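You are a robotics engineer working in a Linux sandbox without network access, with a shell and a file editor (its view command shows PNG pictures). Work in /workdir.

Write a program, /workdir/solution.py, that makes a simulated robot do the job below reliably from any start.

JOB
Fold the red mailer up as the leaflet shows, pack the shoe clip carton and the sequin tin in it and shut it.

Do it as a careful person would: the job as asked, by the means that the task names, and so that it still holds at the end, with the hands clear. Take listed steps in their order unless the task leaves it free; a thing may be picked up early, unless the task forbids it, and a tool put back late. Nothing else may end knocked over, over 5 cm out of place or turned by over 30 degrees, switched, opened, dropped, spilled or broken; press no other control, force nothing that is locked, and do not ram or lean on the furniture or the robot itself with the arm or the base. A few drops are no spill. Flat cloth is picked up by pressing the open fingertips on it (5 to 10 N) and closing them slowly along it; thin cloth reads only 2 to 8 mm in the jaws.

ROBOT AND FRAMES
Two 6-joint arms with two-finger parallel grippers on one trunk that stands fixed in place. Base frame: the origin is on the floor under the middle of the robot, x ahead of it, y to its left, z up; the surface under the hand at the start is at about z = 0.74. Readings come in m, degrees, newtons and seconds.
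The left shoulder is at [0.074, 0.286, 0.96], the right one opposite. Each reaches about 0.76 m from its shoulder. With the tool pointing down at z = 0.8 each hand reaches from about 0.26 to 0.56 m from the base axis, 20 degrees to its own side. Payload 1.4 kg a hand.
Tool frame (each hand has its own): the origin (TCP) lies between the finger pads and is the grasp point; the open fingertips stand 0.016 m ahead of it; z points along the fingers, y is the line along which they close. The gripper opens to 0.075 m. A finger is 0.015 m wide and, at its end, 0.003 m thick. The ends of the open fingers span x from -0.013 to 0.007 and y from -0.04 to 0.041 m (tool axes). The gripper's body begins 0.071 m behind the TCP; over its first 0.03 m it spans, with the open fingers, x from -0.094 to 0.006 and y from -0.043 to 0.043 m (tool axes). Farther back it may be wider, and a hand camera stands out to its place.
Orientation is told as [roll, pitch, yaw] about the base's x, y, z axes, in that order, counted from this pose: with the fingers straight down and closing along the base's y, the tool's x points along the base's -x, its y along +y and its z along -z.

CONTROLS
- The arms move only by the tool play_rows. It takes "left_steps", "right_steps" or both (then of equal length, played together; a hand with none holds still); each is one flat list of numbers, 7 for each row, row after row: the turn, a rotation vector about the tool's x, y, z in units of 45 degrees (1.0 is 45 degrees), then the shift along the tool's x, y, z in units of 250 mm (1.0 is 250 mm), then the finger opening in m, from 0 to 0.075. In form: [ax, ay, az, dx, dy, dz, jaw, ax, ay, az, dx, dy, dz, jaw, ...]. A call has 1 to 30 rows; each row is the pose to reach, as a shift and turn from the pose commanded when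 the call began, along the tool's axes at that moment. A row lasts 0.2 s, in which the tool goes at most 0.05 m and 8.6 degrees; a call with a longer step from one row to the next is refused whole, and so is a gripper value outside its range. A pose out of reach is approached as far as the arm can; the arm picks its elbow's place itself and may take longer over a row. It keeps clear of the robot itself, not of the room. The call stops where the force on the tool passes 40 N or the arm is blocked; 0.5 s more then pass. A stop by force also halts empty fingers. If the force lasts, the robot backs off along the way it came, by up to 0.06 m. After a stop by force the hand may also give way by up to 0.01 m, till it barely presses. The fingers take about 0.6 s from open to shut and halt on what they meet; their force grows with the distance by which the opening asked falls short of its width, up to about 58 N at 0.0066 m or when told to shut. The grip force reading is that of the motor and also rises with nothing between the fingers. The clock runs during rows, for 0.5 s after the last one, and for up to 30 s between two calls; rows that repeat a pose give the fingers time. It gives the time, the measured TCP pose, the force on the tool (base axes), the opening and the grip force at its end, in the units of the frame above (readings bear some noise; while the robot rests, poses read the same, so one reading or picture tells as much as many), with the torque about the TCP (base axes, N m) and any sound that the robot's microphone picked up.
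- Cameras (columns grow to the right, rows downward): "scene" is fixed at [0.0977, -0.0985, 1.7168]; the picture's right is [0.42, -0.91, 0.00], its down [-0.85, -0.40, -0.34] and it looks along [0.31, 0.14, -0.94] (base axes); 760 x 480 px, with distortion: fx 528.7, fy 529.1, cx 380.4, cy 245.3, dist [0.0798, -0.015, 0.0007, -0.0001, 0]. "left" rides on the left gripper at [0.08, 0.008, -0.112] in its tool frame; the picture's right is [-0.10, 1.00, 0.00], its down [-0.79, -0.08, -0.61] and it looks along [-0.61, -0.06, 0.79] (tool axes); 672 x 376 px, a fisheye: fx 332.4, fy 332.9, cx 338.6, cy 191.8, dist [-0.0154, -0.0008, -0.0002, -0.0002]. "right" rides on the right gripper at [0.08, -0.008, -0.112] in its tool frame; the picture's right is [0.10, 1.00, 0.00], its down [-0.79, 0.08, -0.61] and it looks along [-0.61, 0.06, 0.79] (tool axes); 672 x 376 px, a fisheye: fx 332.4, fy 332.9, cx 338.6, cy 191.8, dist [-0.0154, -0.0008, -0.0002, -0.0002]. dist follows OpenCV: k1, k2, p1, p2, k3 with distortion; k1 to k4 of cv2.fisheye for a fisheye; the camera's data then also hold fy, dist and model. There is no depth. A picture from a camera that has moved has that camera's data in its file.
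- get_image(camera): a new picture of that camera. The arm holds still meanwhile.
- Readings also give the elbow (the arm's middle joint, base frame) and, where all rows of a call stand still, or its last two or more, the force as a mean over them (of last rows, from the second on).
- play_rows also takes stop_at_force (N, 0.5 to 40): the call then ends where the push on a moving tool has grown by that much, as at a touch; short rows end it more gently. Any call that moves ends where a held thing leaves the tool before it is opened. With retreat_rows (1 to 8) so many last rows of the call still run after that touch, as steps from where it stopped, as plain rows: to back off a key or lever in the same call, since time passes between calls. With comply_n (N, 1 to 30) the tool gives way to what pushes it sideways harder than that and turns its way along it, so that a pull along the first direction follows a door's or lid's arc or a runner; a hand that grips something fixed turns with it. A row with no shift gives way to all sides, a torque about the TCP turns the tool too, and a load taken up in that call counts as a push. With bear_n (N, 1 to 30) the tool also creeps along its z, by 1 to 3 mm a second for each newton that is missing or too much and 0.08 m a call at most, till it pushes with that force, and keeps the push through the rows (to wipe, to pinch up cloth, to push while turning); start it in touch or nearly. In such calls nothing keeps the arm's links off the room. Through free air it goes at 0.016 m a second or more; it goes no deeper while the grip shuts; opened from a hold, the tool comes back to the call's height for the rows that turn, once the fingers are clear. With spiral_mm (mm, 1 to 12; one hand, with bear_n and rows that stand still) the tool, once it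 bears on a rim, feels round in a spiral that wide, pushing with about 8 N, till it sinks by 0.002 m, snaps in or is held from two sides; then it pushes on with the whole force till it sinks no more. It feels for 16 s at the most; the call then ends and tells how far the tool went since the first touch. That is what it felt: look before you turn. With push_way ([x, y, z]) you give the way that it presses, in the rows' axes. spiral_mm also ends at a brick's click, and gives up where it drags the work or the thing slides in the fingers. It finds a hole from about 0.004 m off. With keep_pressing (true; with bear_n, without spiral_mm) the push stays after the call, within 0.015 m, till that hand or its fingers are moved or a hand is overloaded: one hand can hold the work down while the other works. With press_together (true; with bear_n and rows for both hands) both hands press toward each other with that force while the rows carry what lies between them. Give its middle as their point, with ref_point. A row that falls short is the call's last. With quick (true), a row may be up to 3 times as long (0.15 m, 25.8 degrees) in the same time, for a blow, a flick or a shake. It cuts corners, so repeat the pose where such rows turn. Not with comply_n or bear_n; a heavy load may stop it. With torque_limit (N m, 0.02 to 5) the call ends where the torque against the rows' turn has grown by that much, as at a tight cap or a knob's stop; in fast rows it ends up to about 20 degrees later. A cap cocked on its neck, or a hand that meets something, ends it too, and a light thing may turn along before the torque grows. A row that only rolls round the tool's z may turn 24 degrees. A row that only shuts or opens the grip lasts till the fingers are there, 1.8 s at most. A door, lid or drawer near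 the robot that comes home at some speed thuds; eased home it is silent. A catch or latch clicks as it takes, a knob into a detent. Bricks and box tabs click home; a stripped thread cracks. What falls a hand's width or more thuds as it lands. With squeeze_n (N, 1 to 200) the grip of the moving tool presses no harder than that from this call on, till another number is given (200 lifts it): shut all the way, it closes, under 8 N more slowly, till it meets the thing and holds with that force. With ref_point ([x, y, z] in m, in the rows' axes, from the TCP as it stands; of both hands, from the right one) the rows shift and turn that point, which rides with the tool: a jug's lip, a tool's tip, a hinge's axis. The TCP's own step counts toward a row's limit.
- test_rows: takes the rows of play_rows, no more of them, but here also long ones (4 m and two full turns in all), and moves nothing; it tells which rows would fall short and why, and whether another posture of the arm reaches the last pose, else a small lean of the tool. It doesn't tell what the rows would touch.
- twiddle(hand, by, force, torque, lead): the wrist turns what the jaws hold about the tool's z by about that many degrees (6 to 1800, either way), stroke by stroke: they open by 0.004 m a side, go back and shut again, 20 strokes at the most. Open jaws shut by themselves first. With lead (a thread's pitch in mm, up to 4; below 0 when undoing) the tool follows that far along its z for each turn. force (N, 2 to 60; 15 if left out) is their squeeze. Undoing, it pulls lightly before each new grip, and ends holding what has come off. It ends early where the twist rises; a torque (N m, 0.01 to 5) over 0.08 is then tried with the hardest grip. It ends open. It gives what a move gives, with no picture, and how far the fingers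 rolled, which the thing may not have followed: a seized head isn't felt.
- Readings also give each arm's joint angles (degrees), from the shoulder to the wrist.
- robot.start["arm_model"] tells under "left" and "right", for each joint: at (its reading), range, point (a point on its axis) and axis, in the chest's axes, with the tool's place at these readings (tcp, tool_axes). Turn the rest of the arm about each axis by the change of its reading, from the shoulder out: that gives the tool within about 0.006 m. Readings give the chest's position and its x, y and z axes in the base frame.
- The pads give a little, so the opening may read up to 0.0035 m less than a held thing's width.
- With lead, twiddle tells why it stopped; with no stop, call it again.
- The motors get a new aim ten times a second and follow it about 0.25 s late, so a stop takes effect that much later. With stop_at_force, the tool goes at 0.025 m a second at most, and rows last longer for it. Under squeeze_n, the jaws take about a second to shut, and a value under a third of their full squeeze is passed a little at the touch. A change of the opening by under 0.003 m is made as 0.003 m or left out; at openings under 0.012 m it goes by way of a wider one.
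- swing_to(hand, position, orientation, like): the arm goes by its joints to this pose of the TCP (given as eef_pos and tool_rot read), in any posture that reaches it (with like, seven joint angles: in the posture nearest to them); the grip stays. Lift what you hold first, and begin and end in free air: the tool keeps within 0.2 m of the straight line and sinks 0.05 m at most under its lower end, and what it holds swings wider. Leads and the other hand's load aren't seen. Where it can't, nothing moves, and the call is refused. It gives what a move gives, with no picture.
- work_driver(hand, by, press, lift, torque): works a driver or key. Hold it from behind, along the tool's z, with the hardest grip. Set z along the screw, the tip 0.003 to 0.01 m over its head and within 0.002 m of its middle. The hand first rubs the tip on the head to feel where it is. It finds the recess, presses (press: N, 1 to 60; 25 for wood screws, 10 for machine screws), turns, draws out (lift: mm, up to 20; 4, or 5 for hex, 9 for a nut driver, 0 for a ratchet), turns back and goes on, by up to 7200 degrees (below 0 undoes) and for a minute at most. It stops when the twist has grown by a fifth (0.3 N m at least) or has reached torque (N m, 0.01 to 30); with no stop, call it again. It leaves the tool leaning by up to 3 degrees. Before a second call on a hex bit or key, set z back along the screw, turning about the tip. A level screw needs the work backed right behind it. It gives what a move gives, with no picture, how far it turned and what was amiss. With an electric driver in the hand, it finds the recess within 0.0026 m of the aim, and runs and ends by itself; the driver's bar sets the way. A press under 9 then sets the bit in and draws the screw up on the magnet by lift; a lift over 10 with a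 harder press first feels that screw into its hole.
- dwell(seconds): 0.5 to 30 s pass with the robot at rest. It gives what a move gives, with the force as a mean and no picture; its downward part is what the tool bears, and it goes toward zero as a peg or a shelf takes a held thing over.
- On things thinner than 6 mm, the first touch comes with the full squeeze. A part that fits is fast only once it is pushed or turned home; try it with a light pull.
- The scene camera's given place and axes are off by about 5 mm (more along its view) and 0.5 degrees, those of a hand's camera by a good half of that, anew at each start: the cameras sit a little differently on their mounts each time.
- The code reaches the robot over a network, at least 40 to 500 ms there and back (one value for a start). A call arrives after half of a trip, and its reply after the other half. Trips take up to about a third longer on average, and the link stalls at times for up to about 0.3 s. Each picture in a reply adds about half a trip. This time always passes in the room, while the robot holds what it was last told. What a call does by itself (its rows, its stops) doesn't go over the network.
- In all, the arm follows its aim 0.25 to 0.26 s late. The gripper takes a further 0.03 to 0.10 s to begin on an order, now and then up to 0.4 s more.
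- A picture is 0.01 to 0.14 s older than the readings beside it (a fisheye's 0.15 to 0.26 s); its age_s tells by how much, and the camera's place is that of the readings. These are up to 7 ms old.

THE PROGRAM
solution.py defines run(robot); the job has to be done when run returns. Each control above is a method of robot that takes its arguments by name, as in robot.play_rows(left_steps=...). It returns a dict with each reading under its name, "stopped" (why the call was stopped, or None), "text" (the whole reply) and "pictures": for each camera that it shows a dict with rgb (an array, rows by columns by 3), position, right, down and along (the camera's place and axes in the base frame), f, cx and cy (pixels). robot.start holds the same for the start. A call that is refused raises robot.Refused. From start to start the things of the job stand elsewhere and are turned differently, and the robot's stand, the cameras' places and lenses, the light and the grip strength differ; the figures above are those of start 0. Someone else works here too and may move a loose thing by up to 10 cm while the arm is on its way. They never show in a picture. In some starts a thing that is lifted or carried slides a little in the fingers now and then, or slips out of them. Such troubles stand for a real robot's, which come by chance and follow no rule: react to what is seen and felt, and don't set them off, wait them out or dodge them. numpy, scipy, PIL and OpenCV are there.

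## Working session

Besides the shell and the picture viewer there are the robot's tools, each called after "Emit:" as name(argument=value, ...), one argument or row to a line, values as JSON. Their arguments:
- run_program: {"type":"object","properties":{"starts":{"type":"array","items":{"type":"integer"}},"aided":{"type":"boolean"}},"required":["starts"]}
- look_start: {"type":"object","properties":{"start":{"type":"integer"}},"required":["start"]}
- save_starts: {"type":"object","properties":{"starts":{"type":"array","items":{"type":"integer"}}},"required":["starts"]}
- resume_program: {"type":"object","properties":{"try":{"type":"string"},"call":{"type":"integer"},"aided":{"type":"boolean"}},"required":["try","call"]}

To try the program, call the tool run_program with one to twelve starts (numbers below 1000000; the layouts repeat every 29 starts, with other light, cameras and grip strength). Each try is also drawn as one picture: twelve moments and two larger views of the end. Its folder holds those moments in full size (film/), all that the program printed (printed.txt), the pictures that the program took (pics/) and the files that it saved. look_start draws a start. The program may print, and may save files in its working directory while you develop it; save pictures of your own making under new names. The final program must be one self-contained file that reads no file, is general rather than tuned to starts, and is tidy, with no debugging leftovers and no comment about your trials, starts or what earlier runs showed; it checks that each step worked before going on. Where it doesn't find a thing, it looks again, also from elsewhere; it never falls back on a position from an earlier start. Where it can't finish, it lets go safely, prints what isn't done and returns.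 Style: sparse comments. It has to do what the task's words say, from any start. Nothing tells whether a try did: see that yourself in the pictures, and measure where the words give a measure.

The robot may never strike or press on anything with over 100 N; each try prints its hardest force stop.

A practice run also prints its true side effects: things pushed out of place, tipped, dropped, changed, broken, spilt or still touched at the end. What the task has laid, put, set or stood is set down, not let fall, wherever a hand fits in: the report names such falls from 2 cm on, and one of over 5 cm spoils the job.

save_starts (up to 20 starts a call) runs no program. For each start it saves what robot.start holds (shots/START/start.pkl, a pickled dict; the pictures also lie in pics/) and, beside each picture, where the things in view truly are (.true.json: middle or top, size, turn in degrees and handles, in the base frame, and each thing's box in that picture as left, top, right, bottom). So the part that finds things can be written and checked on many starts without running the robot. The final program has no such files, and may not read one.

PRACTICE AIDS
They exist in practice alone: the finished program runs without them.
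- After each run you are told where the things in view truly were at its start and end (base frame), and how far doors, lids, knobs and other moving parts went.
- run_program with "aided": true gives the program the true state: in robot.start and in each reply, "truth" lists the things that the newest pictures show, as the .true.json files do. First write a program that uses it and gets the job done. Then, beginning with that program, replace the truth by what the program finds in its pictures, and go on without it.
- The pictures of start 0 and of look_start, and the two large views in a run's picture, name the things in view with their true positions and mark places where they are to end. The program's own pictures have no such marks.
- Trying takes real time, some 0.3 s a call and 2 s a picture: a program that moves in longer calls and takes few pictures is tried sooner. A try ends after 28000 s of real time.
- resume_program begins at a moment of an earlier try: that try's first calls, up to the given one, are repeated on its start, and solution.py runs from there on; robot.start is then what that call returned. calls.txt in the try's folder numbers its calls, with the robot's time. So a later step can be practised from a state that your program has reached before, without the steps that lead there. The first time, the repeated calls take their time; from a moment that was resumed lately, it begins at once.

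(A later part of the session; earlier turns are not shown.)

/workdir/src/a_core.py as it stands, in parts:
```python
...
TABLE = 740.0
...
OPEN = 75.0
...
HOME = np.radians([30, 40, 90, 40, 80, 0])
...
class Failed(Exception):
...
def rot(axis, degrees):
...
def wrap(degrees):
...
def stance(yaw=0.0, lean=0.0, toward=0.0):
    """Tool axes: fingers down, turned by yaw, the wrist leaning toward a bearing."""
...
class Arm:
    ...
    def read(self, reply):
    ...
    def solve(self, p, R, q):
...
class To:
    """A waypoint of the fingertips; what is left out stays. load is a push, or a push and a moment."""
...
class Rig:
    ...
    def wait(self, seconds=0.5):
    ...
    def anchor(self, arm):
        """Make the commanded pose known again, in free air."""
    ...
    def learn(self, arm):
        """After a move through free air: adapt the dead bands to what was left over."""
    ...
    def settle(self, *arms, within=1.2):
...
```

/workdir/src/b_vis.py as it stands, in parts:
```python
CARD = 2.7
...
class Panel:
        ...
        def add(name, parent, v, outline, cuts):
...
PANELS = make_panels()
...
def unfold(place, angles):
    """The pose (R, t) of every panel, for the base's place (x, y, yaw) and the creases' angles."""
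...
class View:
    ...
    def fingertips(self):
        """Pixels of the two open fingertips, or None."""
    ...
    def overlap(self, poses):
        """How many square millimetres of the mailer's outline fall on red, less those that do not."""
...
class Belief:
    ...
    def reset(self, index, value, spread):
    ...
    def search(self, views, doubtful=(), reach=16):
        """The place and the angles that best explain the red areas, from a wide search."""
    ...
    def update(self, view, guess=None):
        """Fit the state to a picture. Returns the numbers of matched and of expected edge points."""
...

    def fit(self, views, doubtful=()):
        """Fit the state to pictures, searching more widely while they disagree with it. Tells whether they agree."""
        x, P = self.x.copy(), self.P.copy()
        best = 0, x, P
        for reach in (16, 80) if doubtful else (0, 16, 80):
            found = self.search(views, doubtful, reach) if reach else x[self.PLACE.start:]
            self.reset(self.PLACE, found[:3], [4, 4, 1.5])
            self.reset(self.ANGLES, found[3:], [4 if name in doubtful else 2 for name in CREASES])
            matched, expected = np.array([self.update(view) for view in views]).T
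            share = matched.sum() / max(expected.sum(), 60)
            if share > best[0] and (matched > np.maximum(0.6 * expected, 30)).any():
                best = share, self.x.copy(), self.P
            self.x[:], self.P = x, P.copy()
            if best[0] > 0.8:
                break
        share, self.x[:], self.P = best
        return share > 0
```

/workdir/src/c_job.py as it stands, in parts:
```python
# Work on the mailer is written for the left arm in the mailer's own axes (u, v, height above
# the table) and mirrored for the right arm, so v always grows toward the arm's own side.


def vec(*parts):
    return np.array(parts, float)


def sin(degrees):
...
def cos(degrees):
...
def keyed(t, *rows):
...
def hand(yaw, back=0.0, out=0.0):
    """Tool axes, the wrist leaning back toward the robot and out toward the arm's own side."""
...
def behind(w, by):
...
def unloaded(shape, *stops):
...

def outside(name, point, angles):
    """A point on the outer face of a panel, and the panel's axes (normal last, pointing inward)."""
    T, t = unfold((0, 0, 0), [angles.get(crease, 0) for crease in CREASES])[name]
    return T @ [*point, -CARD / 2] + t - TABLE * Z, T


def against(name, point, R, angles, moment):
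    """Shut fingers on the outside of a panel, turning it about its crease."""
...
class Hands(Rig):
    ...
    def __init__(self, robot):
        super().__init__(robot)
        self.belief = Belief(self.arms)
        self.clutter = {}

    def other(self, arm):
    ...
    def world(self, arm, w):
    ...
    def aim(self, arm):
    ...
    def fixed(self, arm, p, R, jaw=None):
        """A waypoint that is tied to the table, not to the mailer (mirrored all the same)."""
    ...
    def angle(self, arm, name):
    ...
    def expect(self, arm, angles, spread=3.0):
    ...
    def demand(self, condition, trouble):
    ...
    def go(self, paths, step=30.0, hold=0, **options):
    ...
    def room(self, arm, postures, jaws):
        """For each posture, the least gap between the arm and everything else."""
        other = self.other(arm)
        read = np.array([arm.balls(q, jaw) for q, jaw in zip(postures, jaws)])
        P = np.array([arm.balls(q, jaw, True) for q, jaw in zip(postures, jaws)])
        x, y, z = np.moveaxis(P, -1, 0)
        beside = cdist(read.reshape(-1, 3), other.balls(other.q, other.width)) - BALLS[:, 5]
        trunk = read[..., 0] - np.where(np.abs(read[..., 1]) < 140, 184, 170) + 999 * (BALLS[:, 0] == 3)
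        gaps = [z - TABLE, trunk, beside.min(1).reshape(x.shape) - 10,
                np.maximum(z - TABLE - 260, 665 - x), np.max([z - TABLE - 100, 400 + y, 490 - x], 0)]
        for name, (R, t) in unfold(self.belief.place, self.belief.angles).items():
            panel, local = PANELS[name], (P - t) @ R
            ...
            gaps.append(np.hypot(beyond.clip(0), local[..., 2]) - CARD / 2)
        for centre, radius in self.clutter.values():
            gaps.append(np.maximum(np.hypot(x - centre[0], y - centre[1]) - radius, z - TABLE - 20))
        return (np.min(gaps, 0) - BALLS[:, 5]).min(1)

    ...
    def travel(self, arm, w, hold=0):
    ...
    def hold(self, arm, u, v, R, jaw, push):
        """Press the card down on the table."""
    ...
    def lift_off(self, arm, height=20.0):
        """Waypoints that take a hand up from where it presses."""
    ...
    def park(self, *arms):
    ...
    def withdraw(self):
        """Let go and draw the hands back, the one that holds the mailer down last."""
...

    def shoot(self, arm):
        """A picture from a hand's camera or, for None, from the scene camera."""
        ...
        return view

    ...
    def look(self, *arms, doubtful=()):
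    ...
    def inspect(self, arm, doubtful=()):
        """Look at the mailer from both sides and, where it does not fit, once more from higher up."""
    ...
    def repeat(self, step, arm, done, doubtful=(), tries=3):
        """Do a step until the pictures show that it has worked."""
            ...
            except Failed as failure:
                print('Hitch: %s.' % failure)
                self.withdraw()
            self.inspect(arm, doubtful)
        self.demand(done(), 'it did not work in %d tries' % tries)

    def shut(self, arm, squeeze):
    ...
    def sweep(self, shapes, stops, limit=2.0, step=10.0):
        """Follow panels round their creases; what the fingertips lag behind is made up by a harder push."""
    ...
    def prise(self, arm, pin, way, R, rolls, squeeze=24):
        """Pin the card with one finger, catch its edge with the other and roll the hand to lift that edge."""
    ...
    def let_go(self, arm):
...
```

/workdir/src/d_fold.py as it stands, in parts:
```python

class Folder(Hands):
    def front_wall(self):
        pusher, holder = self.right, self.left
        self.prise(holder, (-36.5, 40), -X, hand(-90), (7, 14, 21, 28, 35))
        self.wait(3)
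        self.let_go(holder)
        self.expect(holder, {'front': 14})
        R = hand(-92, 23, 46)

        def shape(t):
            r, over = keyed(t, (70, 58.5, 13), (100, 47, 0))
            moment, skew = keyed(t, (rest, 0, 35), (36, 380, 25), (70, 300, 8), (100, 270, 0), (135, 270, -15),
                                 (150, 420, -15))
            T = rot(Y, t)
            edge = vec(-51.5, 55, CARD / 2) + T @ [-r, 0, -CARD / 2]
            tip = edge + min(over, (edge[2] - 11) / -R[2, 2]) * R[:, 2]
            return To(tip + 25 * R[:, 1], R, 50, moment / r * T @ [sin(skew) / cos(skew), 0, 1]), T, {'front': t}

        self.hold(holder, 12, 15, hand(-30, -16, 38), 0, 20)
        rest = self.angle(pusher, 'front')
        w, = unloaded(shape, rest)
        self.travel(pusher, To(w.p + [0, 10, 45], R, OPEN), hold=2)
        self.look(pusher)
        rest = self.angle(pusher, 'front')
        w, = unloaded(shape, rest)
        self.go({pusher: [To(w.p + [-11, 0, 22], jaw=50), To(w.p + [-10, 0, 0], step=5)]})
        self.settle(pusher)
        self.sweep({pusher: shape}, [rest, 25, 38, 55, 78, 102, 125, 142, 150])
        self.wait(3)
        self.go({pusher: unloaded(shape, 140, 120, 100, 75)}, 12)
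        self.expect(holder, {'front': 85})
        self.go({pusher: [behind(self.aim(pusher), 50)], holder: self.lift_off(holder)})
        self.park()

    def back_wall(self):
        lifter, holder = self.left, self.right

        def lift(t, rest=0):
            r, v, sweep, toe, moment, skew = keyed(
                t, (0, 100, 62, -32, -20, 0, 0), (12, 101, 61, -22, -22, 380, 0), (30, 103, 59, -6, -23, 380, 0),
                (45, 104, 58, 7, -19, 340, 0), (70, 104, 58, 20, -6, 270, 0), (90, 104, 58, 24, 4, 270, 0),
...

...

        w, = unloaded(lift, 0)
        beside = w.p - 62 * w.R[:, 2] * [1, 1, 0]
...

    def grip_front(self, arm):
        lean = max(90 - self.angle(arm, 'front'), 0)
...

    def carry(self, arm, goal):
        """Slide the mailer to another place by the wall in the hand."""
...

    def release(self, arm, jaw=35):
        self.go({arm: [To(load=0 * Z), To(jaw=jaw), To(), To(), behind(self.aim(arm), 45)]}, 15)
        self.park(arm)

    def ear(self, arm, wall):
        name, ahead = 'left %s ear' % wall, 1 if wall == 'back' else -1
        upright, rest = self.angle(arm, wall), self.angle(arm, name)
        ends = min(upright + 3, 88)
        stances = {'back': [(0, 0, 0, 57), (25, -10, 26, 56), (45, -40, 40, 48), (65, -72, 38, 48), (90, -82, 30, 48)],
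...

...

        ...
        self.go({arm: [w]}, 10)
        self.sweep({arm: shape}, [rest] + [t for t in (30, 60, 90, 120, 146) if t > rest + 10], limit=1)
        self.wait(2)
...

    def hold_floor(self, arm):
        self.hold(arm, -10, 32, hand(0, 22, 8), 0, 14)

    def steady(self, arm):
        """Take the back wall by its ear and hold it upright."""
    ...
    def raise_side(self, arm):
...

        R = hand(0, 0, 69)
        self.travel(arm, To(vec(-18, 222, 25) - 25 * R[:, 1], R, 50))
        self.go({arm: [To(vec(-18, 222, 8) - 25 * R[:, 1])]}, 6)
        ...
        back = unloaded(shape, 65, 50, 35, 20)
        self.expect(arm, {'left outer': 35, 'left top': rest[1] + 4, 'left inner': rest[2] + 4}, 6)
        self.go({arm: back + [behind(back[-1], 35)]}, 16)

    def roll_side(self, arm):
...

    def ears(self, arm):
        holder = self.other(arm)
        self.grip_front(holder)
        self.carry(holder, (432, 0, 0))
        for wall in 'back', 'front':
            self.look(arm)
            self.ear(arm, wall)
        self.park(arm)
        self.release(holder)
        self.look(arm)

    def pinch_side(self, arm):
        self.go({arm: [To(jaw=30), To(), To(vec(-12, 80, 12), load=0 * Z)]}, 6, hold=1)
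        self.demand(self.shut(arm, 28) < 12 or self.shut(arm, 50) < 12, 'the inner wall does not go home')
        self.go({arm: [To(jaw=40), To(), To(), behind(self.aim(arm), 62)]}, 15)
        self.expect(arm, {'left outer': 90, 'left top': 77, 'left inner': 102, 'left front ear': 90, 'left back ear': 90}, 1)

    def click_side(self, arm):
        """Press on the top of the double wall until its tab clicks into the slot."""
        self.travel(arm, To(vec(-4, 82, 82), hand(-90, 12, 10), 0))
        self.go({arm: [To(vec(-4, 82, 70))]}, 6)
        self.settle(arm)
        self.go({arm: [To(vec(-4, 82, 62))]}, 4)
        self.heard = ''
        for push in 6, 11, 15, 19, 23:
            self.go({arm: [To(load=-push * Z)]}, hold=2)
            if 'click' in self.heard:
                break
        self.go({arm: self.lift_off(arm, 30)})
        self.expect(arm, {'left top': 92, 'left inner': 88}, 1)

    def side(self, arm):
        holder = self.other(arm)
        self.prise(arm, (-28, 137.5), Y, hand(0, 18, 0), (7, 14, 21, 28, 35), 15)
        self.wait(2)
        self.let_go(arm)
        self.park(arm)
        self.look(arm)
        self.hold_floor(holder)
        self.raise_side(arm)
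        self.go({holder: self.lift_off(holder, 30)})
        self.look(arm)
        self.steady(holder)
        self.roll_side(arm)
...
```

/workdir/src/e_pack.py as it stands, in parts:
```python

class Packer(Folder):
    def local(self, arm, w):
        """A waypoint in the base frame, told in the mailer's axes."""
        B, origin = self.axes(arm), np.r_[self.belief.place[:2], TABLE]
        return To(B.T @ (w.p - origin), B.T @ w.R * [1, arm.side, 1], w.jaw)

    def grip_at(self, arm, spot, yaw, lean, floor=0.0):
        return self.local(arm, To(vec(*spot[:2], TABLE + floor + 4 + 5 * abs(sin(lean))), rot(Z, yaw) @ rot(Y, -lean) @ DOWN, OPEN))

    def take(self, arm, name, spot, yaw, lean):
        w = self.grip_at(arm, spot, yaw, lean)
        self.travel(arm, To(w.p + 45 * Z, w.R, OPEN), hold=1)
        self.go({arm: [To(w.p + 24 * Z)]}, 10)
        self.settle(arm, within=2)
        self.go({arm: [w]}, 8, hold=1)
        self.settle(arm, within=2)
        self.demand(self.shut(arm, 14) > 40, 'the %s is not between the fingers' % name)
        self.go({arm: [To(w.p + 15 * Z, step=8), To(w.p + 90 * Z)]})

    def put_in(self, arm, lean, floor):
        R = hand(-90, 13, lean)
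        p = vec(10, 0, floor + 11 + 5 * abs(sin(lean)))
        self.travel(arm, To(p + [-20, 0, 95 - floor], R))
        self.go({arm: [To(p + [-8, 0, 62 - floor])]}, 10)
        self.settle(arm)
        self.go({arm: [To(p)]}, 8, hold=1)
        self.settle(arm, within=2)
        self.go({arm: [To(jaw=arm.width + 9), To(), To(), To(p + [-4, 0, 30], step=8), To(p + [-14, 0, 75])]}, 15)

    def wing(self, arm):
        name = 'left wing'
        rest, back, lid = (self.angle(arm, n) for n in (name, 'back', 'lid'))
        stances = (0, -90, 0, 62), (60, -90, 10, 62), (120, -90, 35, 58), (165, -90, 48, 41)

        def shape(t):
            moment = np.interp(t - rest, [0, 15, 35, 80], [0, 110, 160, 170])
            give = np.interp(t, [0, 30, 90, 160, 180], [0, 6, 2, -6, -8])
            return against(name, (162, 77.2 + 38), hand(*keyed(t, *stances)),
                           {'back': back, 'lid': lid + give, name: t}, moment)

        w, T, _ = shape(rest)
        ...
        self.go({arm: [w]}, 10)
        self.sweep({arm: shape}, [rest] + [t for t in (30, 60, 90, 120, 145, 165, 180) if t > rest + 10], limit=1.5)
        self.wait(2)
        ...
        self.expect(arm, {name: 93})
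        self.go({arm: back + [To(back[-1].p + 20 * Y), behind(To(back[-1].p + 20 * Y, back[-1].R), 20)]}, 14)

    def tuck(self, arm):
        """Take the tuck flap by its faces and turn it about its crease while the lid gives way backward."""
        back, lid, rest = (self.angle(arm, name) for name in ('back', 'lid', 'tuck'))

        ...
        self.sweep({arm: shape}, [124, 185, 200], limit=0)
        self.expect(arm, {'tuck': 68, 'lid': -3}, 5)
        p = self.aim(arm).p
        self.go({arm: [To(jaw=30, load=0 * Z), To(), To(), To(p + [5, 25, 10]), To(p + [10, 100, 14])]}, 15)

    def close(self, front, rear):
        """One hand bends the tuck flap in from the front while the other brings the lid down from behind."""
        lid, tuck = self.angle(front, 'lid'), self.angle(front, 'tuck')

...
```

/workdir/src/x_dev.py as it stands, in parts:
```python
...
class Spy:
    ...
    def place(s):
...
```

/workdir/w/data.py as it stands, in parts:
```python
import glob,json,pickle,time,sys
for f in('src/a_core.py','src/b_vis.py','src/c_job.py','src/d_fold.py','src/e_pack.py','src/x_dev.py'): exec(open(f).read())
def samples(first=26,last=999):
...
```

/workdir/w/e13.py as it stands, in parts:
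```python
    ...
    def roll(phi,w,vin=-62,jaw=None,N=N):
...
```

```bash
cd /workdir; grep -h "^w " runs/066_start9/printed.txt; python - <<'E'
s=open('src/d_fold.py').read()
head='''

class Folder(Hands):
    """From the flat blank to the open box."""

    def __init__(self, robot):
        super().__init__(robot)
        self.locked = set()

    def survey(self):
        """Find the flat blank."""
        belief = self.belief
        for arm in self.arms:
            self.anchor(arm)
        for x, y, back in VANTAGES:
            self.go({arm: [self.fixed(arm, vec(x, y, 200), hand(0, back, 5), OPEN)] for arm in self.arms}, 36, hold=2)
            views = [self.shoot(arm) for arm in (None, *self.arms)]
            found = [belief.search([view], reach=100) for view in views]
            areas = [view.overlap(unfold(x[:3], x[3:])) for view, x in zip(views, found)]
            if max(areas) > 35e3:
                belief.reset(belief.PLACE, found[np.argmax(areas)][:3], [15, 15, 4])
                return
        raise Failed('the mailer is nowhere to be seen')

    def calibrate(self, *poses):
        """Learn the arms' and cameras' errors from pictures of the flat blank."""
        belief = self.belief
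        x, y = np.clip(belief.place[:2], [360, -90], [440, 90])
        for u, v, height, yaw, lean, toward in poses:
            paths = {}
            for arm in self.arms:
                w = self.fixed(arm, vec(x + u, y * arm.side + v, height), stance(yaw, lean, toward), OPEN)
                paths[arm] = [To(w.p + 10 * Z, w.R, OPEN), To(w.p, step=5)]
            self.go(paths, hold=2)
            for arm in self.arms:
                self.learn(arm)
            for view in [self.shoot(arm) for arm in self.arms]:
                belief.absorb(view)
        belief.absorb(self.shoot(None))

    def near(self, goal, by):
        return np.abs((self.belief.place - goal) * [1, 1, 3]).max() < by

    def drag(self, goal):
        """Slide the blank to another place under two fingertips."""
        def shape(arm, t):
            x, y, yaw = start + (goal - start) * t / length
            w = self.fixed(arm, vec(x, y * arm.side, 3) + rot(Z, yaw * arm.side) @ (118 * Y), stance(0, 20, 125), 0)
            w.load = vec(0, 0, -7, 0, 0, 0)
            return w, np.eye(3), {}

        start, length = self.belief.place.copy(), 1
        for arm in self.arms:
            w = shape(arm, 0)[0]
            self.travel(arm, To(w.p + 45 * Z, w.R, 0), hold=1)
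        self.look(*self.arms)
        start = self.belief.place.copy()
        length = np.linalg.norm((goal - start) * [1, 1, 2])
        self.go({arm: [To(w.p + 9 * Z, step=10), To(w.p, step=4), w] for arm in self.arms for w in shape(arm, 0)[:1]}, hold=1)
        stops = [*np.linspace(0, length, int(length // 40) + 3), length, length]
        self.sweep({arm: partial(shape, arm) for arm in self.arms}, stops, limit=vec(6, 6, 0))
        self.go({arm: self.lift_off(arm, 40) for arm in self.arms})
        self.belief.reset(self.belief.PLACE, goal, [6, 6, 3])

    def front_wall(self, pusher):
        holder = self.other(pusher)
        if self.angle(pusher, 'front') < 8:
            self.prise(holder, (-36.5, 40), -X, hand(-90), (7, 14, 21, 28, 35))
            self.wait(3)
            self.let_go(holder)
            self.expect(holder, {'front': 14})
        R = hand(-92, 23, 46)

        def shape(t):
            r, over = keyed(t, (70, 58.5, 13), (100, 47, 0))
            moment, skew = keyed(t, (14, 380, 35), (36, 380, 25), (70, 300, 8), (100, 270, 0), (135, 270, -15),
                                 (150, 420, -15))
            moment *= np.clip((t - rest) / 22, 0, 1)
            T = rot(Y, t)
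            edge = vec(-51.5, 55, CARD / 2) + T @ [-r, 0, -CARD / 2]
            tip = edge + min(over, (edge[2] - 11) / -R[2, 2]) * R[:, 2]
            return To(tip + 25 * R[:, 1], R, 50, moment / r * T @ [sin(skew) / cos(skew), 0, 1]), T, {'front': t}

        self.hold(holder, 12, 15, hand(-30, -16, 38), 0, 20)
        rest = self.angle(pusher, 'front')
        w, = unloaded(shape, rest)
        self.travel(pusher, To(w.p + [0, 10, 45], R, OPEN), hold=2)
        self.look(pusher, doubtful=['front'])
        rest = self.angle(pusher, 'front')
        self.demand(rest > 6, 'the front wall has not stayed up')
        w, = unloaded(shape, rest)
        self.go({pusher: [To(w.p + [-11, 0, 22], jaw=50), To(w.p + [-10, 0, 0], step=5)]})
        self.settle(pusher)
        self.sweep({pusher: shape}, beyond(rest, 25, 38, 55, 78, 102, 125, 142, 150))
        self.wait(3)
        self.go({pusher: unloaded(shape, 140, 120, 100, 75)}, 12)
        self.expect(holder, {'front': 85})
        self.go({pusher: [behind(self.aim(pusher), 50)], holder: self.lift_off(holder)})

    def back_wall(self, lifter):
        """Raise the back wall by the lid, then bend it well over so that it stays upright."""
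        holder = self.other(lifter)
'''
a=s.index("\n        def lift(t, rest=0):"); b=s.index("        w, = unloaded(lift, 0)")
mid=s[a:b]
body='''        rest = self.angle(lifter, 'back')
        if rest < 18:
            w, = unloaded(lift, 0)
            beside = w.p - 62 * w.R[:, 2] * [1, 1, 0]
            self.travel(lifter, To(beside + 25 * Z, w.R, OPEN))
            self.go({lifter: [To(beside + 3 * Z)]}, 8, hold=1)
            if rest < 7:
                self.prise(holder, (37.5, 92), X, hand(-90, 0, 22), [6], squeeze=17)
                self.expect(holder, {'back': 9})
            self.go({lifter: [To(w.p + 2 * Z)]}, 14, hold=1)
            if rest < 7:
                self.let_go(holder)
            self.hold(holder, 6, 62, hand(-95, 0, 28), 0, 20)
            self.sweep({lifter: lift}, [0, 15, 35, 60, 80], limit=1.5)
            self.go({lifter: unloaded(lift, 70, 50, 28)}, 16)
            self.expect(holder, {'back': 40})
            self.go({holder: self.lift_off(holder)})
        elif rest < 50:
            w, = unloaded(lift, rest - 10)
            self.travel(lifter, behind(w, 62))
            self.go({lifter: [w]}, 14)
        self.hold(holder, 0, 190, hand(-90, 0, 30), OPEN, 18)
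        if rest < 50:
            self.look(holder, None, doubtful=['back'])
            rest = self.angle(lifter, 'back')
            self.demand(rest > 15, 'the back wall has not come up')
            self.sweep({lifter: partial(lift, rest=rest)}, beyond(rest - 10, 35, 62, 80, 98, 114), limit=1.5)
            self.go({lifter: unloaded(lift, 104, 90, 74, 58)}, 16)
            self.expect(holder, {'back': 60})
            self.go({lifter: [behind(self.aim(lifter), 90)]})
        w, = unloaded(shove, min(52, self.angle(lifter, 'back') - 6))
        self.travel(lifter, behind(w, 70))
        self.go({lifter: [w]}, 16)
        self.sweep({lifter: shove}, [55, 85, 108, 128, 140, 146])
        self.wait(2)
        self.go({lifter: unloaded(shove, 135, 120, 105, 90, 72)}, 16)
        self.expect(holder, {'back': 80})
        self.go({lifter: [behind(self.aim(lifter), 80)], holder: self.lift_off(holder)})

'''
rest=s[s.index("    def grip_front("):]
rest=rest.replace('''To(), To(), behind(self.aim(arm), 45)]}, 15)
        self.park(arm)
''','''To(), To(), behind(self.aim(arm), 45)]}, 15)

    def shift(self, goal, arm):
        self.grip_front(arm)
        self.carry(arm, goal)
        self.release(arm)
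''')
rest=rest.replace("[rest] + [t for t in (30, 60, 90, 120, 146) if t > rest + 10]","beyond(rest, 30, 60, 90, 120, 146)")
# cut out and rewrite the wrappers
a=rest.index("    def ears("); b=rest.index("    def pinch_side(")
rest=rest[:a]+rest[b:]
a=rest.index("    def hold_floor("); b=rest.index("    def steady(")
rest=rest[:a]+'''    def ears(self, arm):
        holder = self.other(arm)
        self.grip_front(holder)
        self.carry(holder, BOX_PLACE)
        for wall in 'back', 'front':
            if self.angle(arm, 'left %s ear' % wall) < EAR_IN:
                self.park(arm)
                self.look(arm, doubtful=['back'])
                self.ear(arm, wall)
        self.park(arm)
        self.release(holder)

    def prise_side(self, arm):
        self.prise(arm, (-28, 137.5), Y, hand(0, 18, 0), (7, 14, 21, 28, 35), 15)
        self.wait(2)
        self.let_go(arm)
        self.expect(arm, {'left inner': 17})

'''+rest[b:]
rest=rest.replace('''        R = hand(0, 0, 69)
        self.travel(''','''        self.hold(self.other(arm), -10, 32, hand(0, 22, 8), 0, 14)
        R = hand(0, 0, 69)
        self.travel(''')
rest=rest.replace('''        self.expect(arm, {'left outer': 35, 'left top': rest[1] + 4, 'left inner': rest[2] + 4}, 6)
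        self.go({arm: back + [behind(back[-1], 35)]}, 16)
''','''        self.expect(arm, {'left outer': 35, 'left top': rest[1] + 2, 'left inner': rest[2] + 2}, 6)
        self.go({arm: back + [behind(back[-1], 35)]}, 16)
        self.go({self.other(arm): self.lift_off(self.other(arm), 30)})
''')
rest=rest[:rest.index("    def click_side(")]+'''    def click_side(self, arm):
        """Press on the top of the double wall until its tab clicks into the slot."""
        self.travel(arm, To(vec(-4, 82, 82), hand(-90, 12, 10), 0))
        self.go({arm: [To(vec(-4, 82, 70))]}, 6)
        self.settle(arm)
        self.go({arm: [To(vec(-4, 82, 62))]}, 4)
        for push in 6, 11, 15, 19, 23:
            self.go({arm: [To(load=-push * Z)]}, hold=2)
            if 'click' in self.heard:
                self.locked.add(arm)
                break
        self.go({arm: self.lift_off(arm, 30)})

    def lock_side(self, arm):
        holder = self.other(arm)
        self.steady(holder)
        self.heard = ''
        if self.angle(arm, 'left top') + self.angle(arm, 'left inner') < 150:
            self.roll_side(arm)
        else:
            self.travel(arm, To(vec(-35, 80, 72), hand(0, 24, 0), 36))
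        self.pinch_side(arm)
        self.click_side(arm)
        self.park(arm)
        self.release(holder)
'''
rest=rest.replace("'left top': 77, 'left inner': 102","'left top': 80, 'left inner': 99")
open('src/d_fold.py','w').write(head+mid+body+rest)

s=open('src/c_job.py').read()
s=s.replace('''def outside(name''','''def beyond(rest, *stops):
    return [rest] + [t for t in stops if t > rest + 8]


def outside(name''')
s=s.replace('''# the table) and mirrored for the right arm, so v always grows toward the arm's own side.
''','''# the table) and mirrored for the right arm, so v always grows toward the arm's own side.
BLANK_PLACE = np.array([394.0, 0, 17])
BOX_PLACE = np.array([432.0, 0, 0])
CLOSING_PLACE = np.array([412.0, 0, 25])
VANTAGES = [(340, 240, 10), (410, 330, 0), (350, 150, 18), (330, 400, 18)]
EAR_IN = 62
''')
s=s.replace('''        for centre, radius in self.clutter.values():
            gaps.append(np.maximum(np.hypot(x - centre[0], y - centre[1]) - radius, z - TABLE - 20))''','''        for spot in self.spots.values():
            gaps.append(np.maximum(np.hypot(x - spot[0], y - spot[1]) - 45, z - TABLE - 20))''').replace("self.clutter = {}","self.spots = {}")
open('src/c_job.py','w').write(s)

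s=open('src/b_vis.py').read()
s=s.replace('''    def fit(self, views''','''    def absorb(self, view):
        """Take in a picture of the mailer at rest, if it fits."""
        x, P = self.x.copy(), self.P.copy()
        matched, expected = self.update(view, self.search([view], reach=30)[:3])
        if matched < max(0.65 * expected, 40):
            self.x[:], self.P = x, P

    def fit(self, views''')
open('src/b_vis.py','w').write(s)

s=open('src/e_pack.py').read()
wing=s[s.index("    def wing("):s.index("    def close(")]
wing=wing.replace("[rest] + [t for t in (30, 60, 90, 120, 145, 165, 180) if t > rest + 10]","beyond(rest, 30, 60, 90, 120, 145, 165, 180)")
wing=wing.replace("""        name = 'left wing'
        rest,""","""        name = 'left wing'
        self.hold_front(arm, (417, 0, 0))
        rest,""")
wing=wing.replace('''back[-1].R), 20)]}, 14)
''','''back[-1].R), 20)]}, 14)
        self.park(arm)
        self.release(self.other(arm))
''')
wing=wing.replace('''        back, lid, rest = (self.angle(arm, name) for''','''        self.hold_front(arm, (440, 0, 0))
        back, lid, rest = (self.angle(arm, name) for''')
wing=wing.replace('''        self.expect(arm, {'tuck': 68, 'lid': -3}, 5)''','''        self.expect(arm, {'tuck': 60, 'lid': -1}, 5)''')
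wing=wing.replace('''To(p + [10, 100, 14])]}, 15)
''','''To(p + [10, 100, 14])]}, 15)
        self.park(arm)
        self.carry(self.other(arm), CLOSING_PLACE)
        self.release(self.other(arm))
''')
s='''

class Packer(Folder):
    """From the open box to the shut one."""

    def find(self, name, first=0):
        """Look for an item from one place after another."""
        for x, y, back in np.roll(VANTAGES, -first, 0):
            for arm in self.arms:
                self.travel(arm, self.fixed(arm, vec(x, y, 200), hand(0, back, 5), 0), hold=1)
            for cameras in self.arms, [None]:
                score, *spot = max(self.shoot(arm).spot(name, (430, 0), 560) for arm in cameras)
                if score > 0.33:
                    return vec(*spot)
        raise Failed('the %s is nowhere to be seen' % name)

    def grip_at(self, arm, spot, yaw, lean):
        return self.fixed(arm, vec(spot[0], spot[1] * arm.side, 4 + 5 * abs(sin(lean))), rot(Z, yaw) @ hand(0, lean), OPEN)

    def ease(self, arm, w):
        """How comfortable a waypoint is for the arm."""
        w = self.world(arm, w)
        q, miss = arm.solve(w.p, w.R, HOME)
        margin = np.degrees(np.minimum(q - arm.limits[:, 0], arm.limits[:, 1] - q)).min()
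        room = self.room(arm, [arm.solve(w.p + 25 * Z, w.R, q)[0]], [w.jaw])[0]
        return min(margin, 18) + min(np.degrees(q[2]), 70) + min(room, 15) + 8 * w.R[1, 0] * arm.side - 10 * miss

    def take(self, name, leans):
        """Grip an item and lift it a little. Returns the arm and its lean."""
        for attempt in range(5):
            spot = self.spots.pop(name) if name in self.spots else self.find(name, attempt)
            arm = self.left if spot[1] > 0 else self.right
            yaws = (-70, -40, 0) if name == 'tin' else wrap(spot[2] * arm.side + vec(0, 180))
            yaw, lean = max(((yaw, lean) for yaw in yaws for lean in leans),
                            key=lambda way: self.ease(arm, self.grip_at(arm, spot, *way)) - abs(way[1] - leans[0]) / 4)
            w = self.grip_at(arm, spot, yaw, lean)
            self.travel(arm, To(w.p + 50 * Z, w.R, OPEN), hold=2)
            score, *seen = self.shoot(arm).spot(name, spot, 130)
            turn = 0 if name == 'tin' else wrap(2 * (seen[2] * arm.side - yaw)) / 2
            if score > 0.33:
                self.spots[name] = vec(*seen)
                if np.linalg.norm(seen[:2] - spot[:2]) < 25 and abs(turn) < 13:
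                    break
        else:
            raise Failed('the %s is not where it seemed to be' % name)
        w = self.grip_at(arm, seen, yaw + turn, lean)
        self.go({arm: [To(w.p + 24 * Z, w.R)]}, 10)
        self.settle(arm, within=2)
        self.go({arm: [w]}, 8, hold=1)
        self.settle(arm, within=2)
        del self.spots[name]
        self.demand(abs(self.shut(arm, 14) - WIDTHS[name]) < 5, 'the %s is not between the fingers' % name)
        self.go({arm: [To(w.p + 10 * Z, step=8), To(w.p + 22 * Z)]})
        return arm, lean

    def berth(self, arm):
        """A place for an item beside the room that the folding takes."""
        poses = unfold(self.belief.place, self.belief.angles)
        edge = max((PANELS[name].outline @ R[1] * arm.side).max() + t[1] * arm.side for name, (R, t) in poses.items())
        return vec(410, max(385, edge + 62) * arm.side)

    def set_down(self, arm, name, lean):
        spot = self.berth(arm)
        w = self.grip_at(arm, spot, -40, lean)
        self.go({arm: [To(w.p + 22 * Z, w.R)]}, 20)
        self.settle(arm, within=3)
        self.go({arm: [To(w.p + Z)]}, 8, hold=1)
        self.go({arm: [To(jaw=OPEN), To(), To(), To(w.p + 20 * Z, step=10), To(w.p + 50 * Z)]}, hold=1)
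        score, *seen = self.shoot(arm).spot(name, spot, 130)
        self.demand(score > 0.33, 'the %s is not where it was set down' % name)
        self.spots[name] = vec(*seen)

    def set_aside(self, name):
        for _ in range(4):
            try:
                if name not in self.spots:
                    self.spots[name] = self.find(name)
                x, y, _ = self.spots[name]
                if abs(y) > 365 and np.hypot(x - 410, abs(y) - 400) < 50:
                    return
                arm, lean = self.take(name, (0, 15, -15, 30, -30))
                self.set_down(arm, name, lean)
            except Failed as failure:
                self.recover(failure)
        raise Failed('the %s cannot be set aside' % name)

    def put_in(self, arm, name, lean, floor):
        R = hand(-90, 13, lean)
        p = vec(10, 0, floor + 11 + 5 * abs(sin(lean)))
        self.go({arm: [To(vec(-5, 215, 40), R), To(vec(-10, 170, 100)), To(vec(-10, 0, 100))]}, 24)
        self.go({arm: [To(vec(2, 0, 76))]}, 10)
        self.settle(arm)
        self.demand(arm.width > 30, 'the %s has slipped' % name)
        self.go({arm: [To(p)]}, 8, hold=1)
        self.settle(arm, within=2)
        self.go({arm: [To(jaw=arm.width + 9), To(), To(), To(p + [-4, 0, 30], step=8), To(vec(-8, 0, 105))]}, 15, hold=1)

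    def inside(self, spot):
        return (np.abs(rot(Z, -self.belief.place[2])[:2, :2] @ (spot[:2] - self.belief.place[:2])) < [45, 72]).all()

    def pack(self, name, floor):
        for _ in range(4):
            try:
                arm, lean = self.take(name, (15, 0, 30))
                self.put_in(arm, name, lean, floor)
                score, *seen = self.shoot(arm).spot(name, self.belief.place, 100, floor)
                self.park(arm)
                if score > 0.2 and self.inside(vec(*seen)):
                    return
            except Failed as failure:
                self.recover(failure)
            self.inspect(self.left)
            self.spots[name] = self.find(name)
            if self.inside(self.spots[name]):
                del self.spots[name]
                return
        raise Failed('the %s does not get into the mailer' % name)

    def hold_front(self, arm, place):
        """Have the other hand bring the box to a place and hold it down there."""
        holder = self.other(arm)
        self.grip_front(holder)
        self.carry(holder, place)
        self.go({holder: [To(load=-10 * Z)]})
        self.look(arm)

'''+wing+'''    def close(self, front):
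        """One hand bends the tuck flap in from the front while the other brings the lid down from behind."""
        rear = self.other(front)
        lid, tuck = self.angle(front, 'lid'), self.angle(front, 'tuck')

        def angles(t):
            least, bent = keyed(t, (0, lid, tuck), (8, lid + 5, max(tuck + 10, 76)), (16, lid + 12, max(tuck + 15, 87)),
                                (32, 25, 99), (48, 42, 114), (64, 56, 118), (80, 67, 112))
            return {'back': 90, 'lid': max(least, lid + min(t, 8) / 2), 'tuck': bent}

        def on_tuck(t):
            reach, lean, moment = keyed(t, (0, 32, 18, 0), (8, 33, 18, 30), (16, 34, 20, 75), (32, 35, 24, 155),
                                        (48, 36, 28, 230), (64, 35, 31, 250), (80, 24, 32, 170))
            return against('tuck', (210 + reach, 0), hand(-68, lean, 30), angles(t), moment)

        def on_lid(t):
            reach, lean, moment = keyed(t, (16, 48, -30, 0), (32, 39, -25, 50), (48, 32, -20, 170), (64, 32, -16, 230),
                                        (80, 32, -16, 250))
            return against('lid', (110.2 + reach, 0), hand(-20, lean, 45), angles(t), moment)

        behind_lid, = unloaded(on_lid, 16)
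        self.travel(rear, To(behind_lid.p + [36, 10, 15], behind_lid.R, 0))
        w, T, _ = on_tuck(0)
        self.travel(front, To(w.p - 28 * T[:, 2], w.R, 0))
        self.go({front: [To(w.p - 10 * T[:, 2])], rear: [To(behind_lid.p + 22 * X)]}, 8)
        self.settle(front, rear, within=2)
        self.sweep({front: on_tuck}, [0, 0, 8, 16], limit=1.5)
        self.go({rear: [behind_lid]}, 8)
        self.sweep({front: on_tuck, rear: on_lid}, range(16, 81, 8), limit=2.5)
        self.expect(front, {'lid': 75, 'tuck': 100})
        p = self.aim(front).p
        self.go({front: [To(p + [-8, 0, 4], load=0 * Z), To(p + [-10, 8, 45], hand(-68, 24, 30)), To(vec(-32, 12, 112))]}, 8)
        self.go({front: [To(vec(-32, 12, 80), load=-2 * Z)]}, 8)
        self.go({rear: [To(load=0 * Z), To(self.aim(rear).p + [12, 5, 25])]}, 12)
        self.go({front: [To(vec(-34, 12, 63), load=-4 * Z), To(load=-7 * Z), To(load=-10 * Z)]}, 6, hold=2)
        self.wait(2)
        self.expect(front, {'lid': 91, 'tuck': 88})
        self.go({front: self.lift_off(front, 50)})


class Job(Packer):
    def prepare(self):
        self.survey()
        self.calibrate((20, 130, 120, 0, 10, 90), (60, 120, 90, 30, 35, 110), (-20, 110, 60, -30, 45, 80),
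                       (-40, 135, 70, -85, 5, 90))
        for name in WIDTHS:
            self.set_aside(name)
        self.inspect(self.left)
        self.lay_out(8)
        self.calibrate((40, 130, 50, -10, 25, 170), (50, 125, 80, 20, 35, 110), (-20, 115, 55, -45, 45, 80),
                       (-40, 135, 60, -85, 5, 90))

    def lay_out(self, by):
        self.repeat(lambda arm: self.drag(BLANK_PLACE), self.left, lambda: self.near(BLANK_PLACE, by), tries=4)

    def bring(self, place, arm):
        self.repeat(partial(self.shift, place), arm, lambda: self.near(place, 22))

    def raise_walls(self):
        for step, arm, name in (self.front_wall, self.right, 'front'), (self.back_wall, self.left, 'back'):
            self.lay_out(18)
            self.repeat(step, arm, lambda: self.angle(arm, name) > 70, [name], tries=4)

    def turn_ears_in(self):
        names = 'left back ear', 'left front ear'
        for arm in self.arms:
            self.repeat(self.ears, arm, lambda: min(self.angle(arm, name) for name in names) > EAR_IN,
                        ['front', 'back', *names])

    def fold_sides(self):
        names = 'left outer', 'left top', 'left inner'
        for arm in self.arms:
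            self.bring(BOX_PLACE, self.other(arm))
            self.repeat(self.prise_side, arm, lambda: sum(self.angle(arm, name) for name in names) > 9, names[2:])
            self.repeat(self.raise_side, arm, lambda: self.angle(arm, names[0]) > 22, names[::2])
            self.repeat(self.lock_side, arm, lambda: arm in self.locked, names)

    def pack_items(self):
        self.bring(BOX_PLACE, self.right)
        self.pack('carton', CARD)
        self.inspect(self.left)
        self.pack('tin', CARD + 17)
        self.inspect(self.left)

    def bend_flaps(self):
        for arm in self.arms:
            self.repeat(self.wing, arm, lambda: self.angle(arm, 'left wing') > 78, ['lid', 'left wing'])
        self.repeat(self.tuck, self.left, lambda: self.angle(self.left, 'tuck') > 42, ['lid', 'tuck'])

    def shut_lid(self):
        self.bring(CLOSING_PLACE, self.right)
        self.repeat(self.close, self.right, lambda: self.angle(self.right, 'lid') > 84, ['lid'])

    def stages(self):
        return [('laying the blank out', self.prepare), ('raising the front and back walls', self.raise_walls),
                ('turning the ears in', self.turn_ears_in), ('folding the side walls', self.fold_sides),
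                ('packing the carton and the tin', self.pack_items), ('bending the wings and the tuck flap', self.bend_flaps),
                ('shutting the lid', self.shut_lid)]
'''
open('src/e_pack.py','w').write(s)
s=open('src/c_job.py').read()
s=s.replace("EAR_IN = 62\n","WIDTHS = {'carton': 47, 'tin': 52}\nEAR_IN = 62\n")
s=s.replace('''                print('Hitch: %s.' % failure)
                self.withdraw()
''','''                self.recover(failure)
''').replace('''    def shoot(self, arm):''','''    def recover(self, failure):
        print('Backing off: %s.' % failure)
        self.withdraw()

    def shoot(self, arm):''')
open('src/c_job.py','w').write(s)
E
```

```text
w 47.1
w 51.5
```

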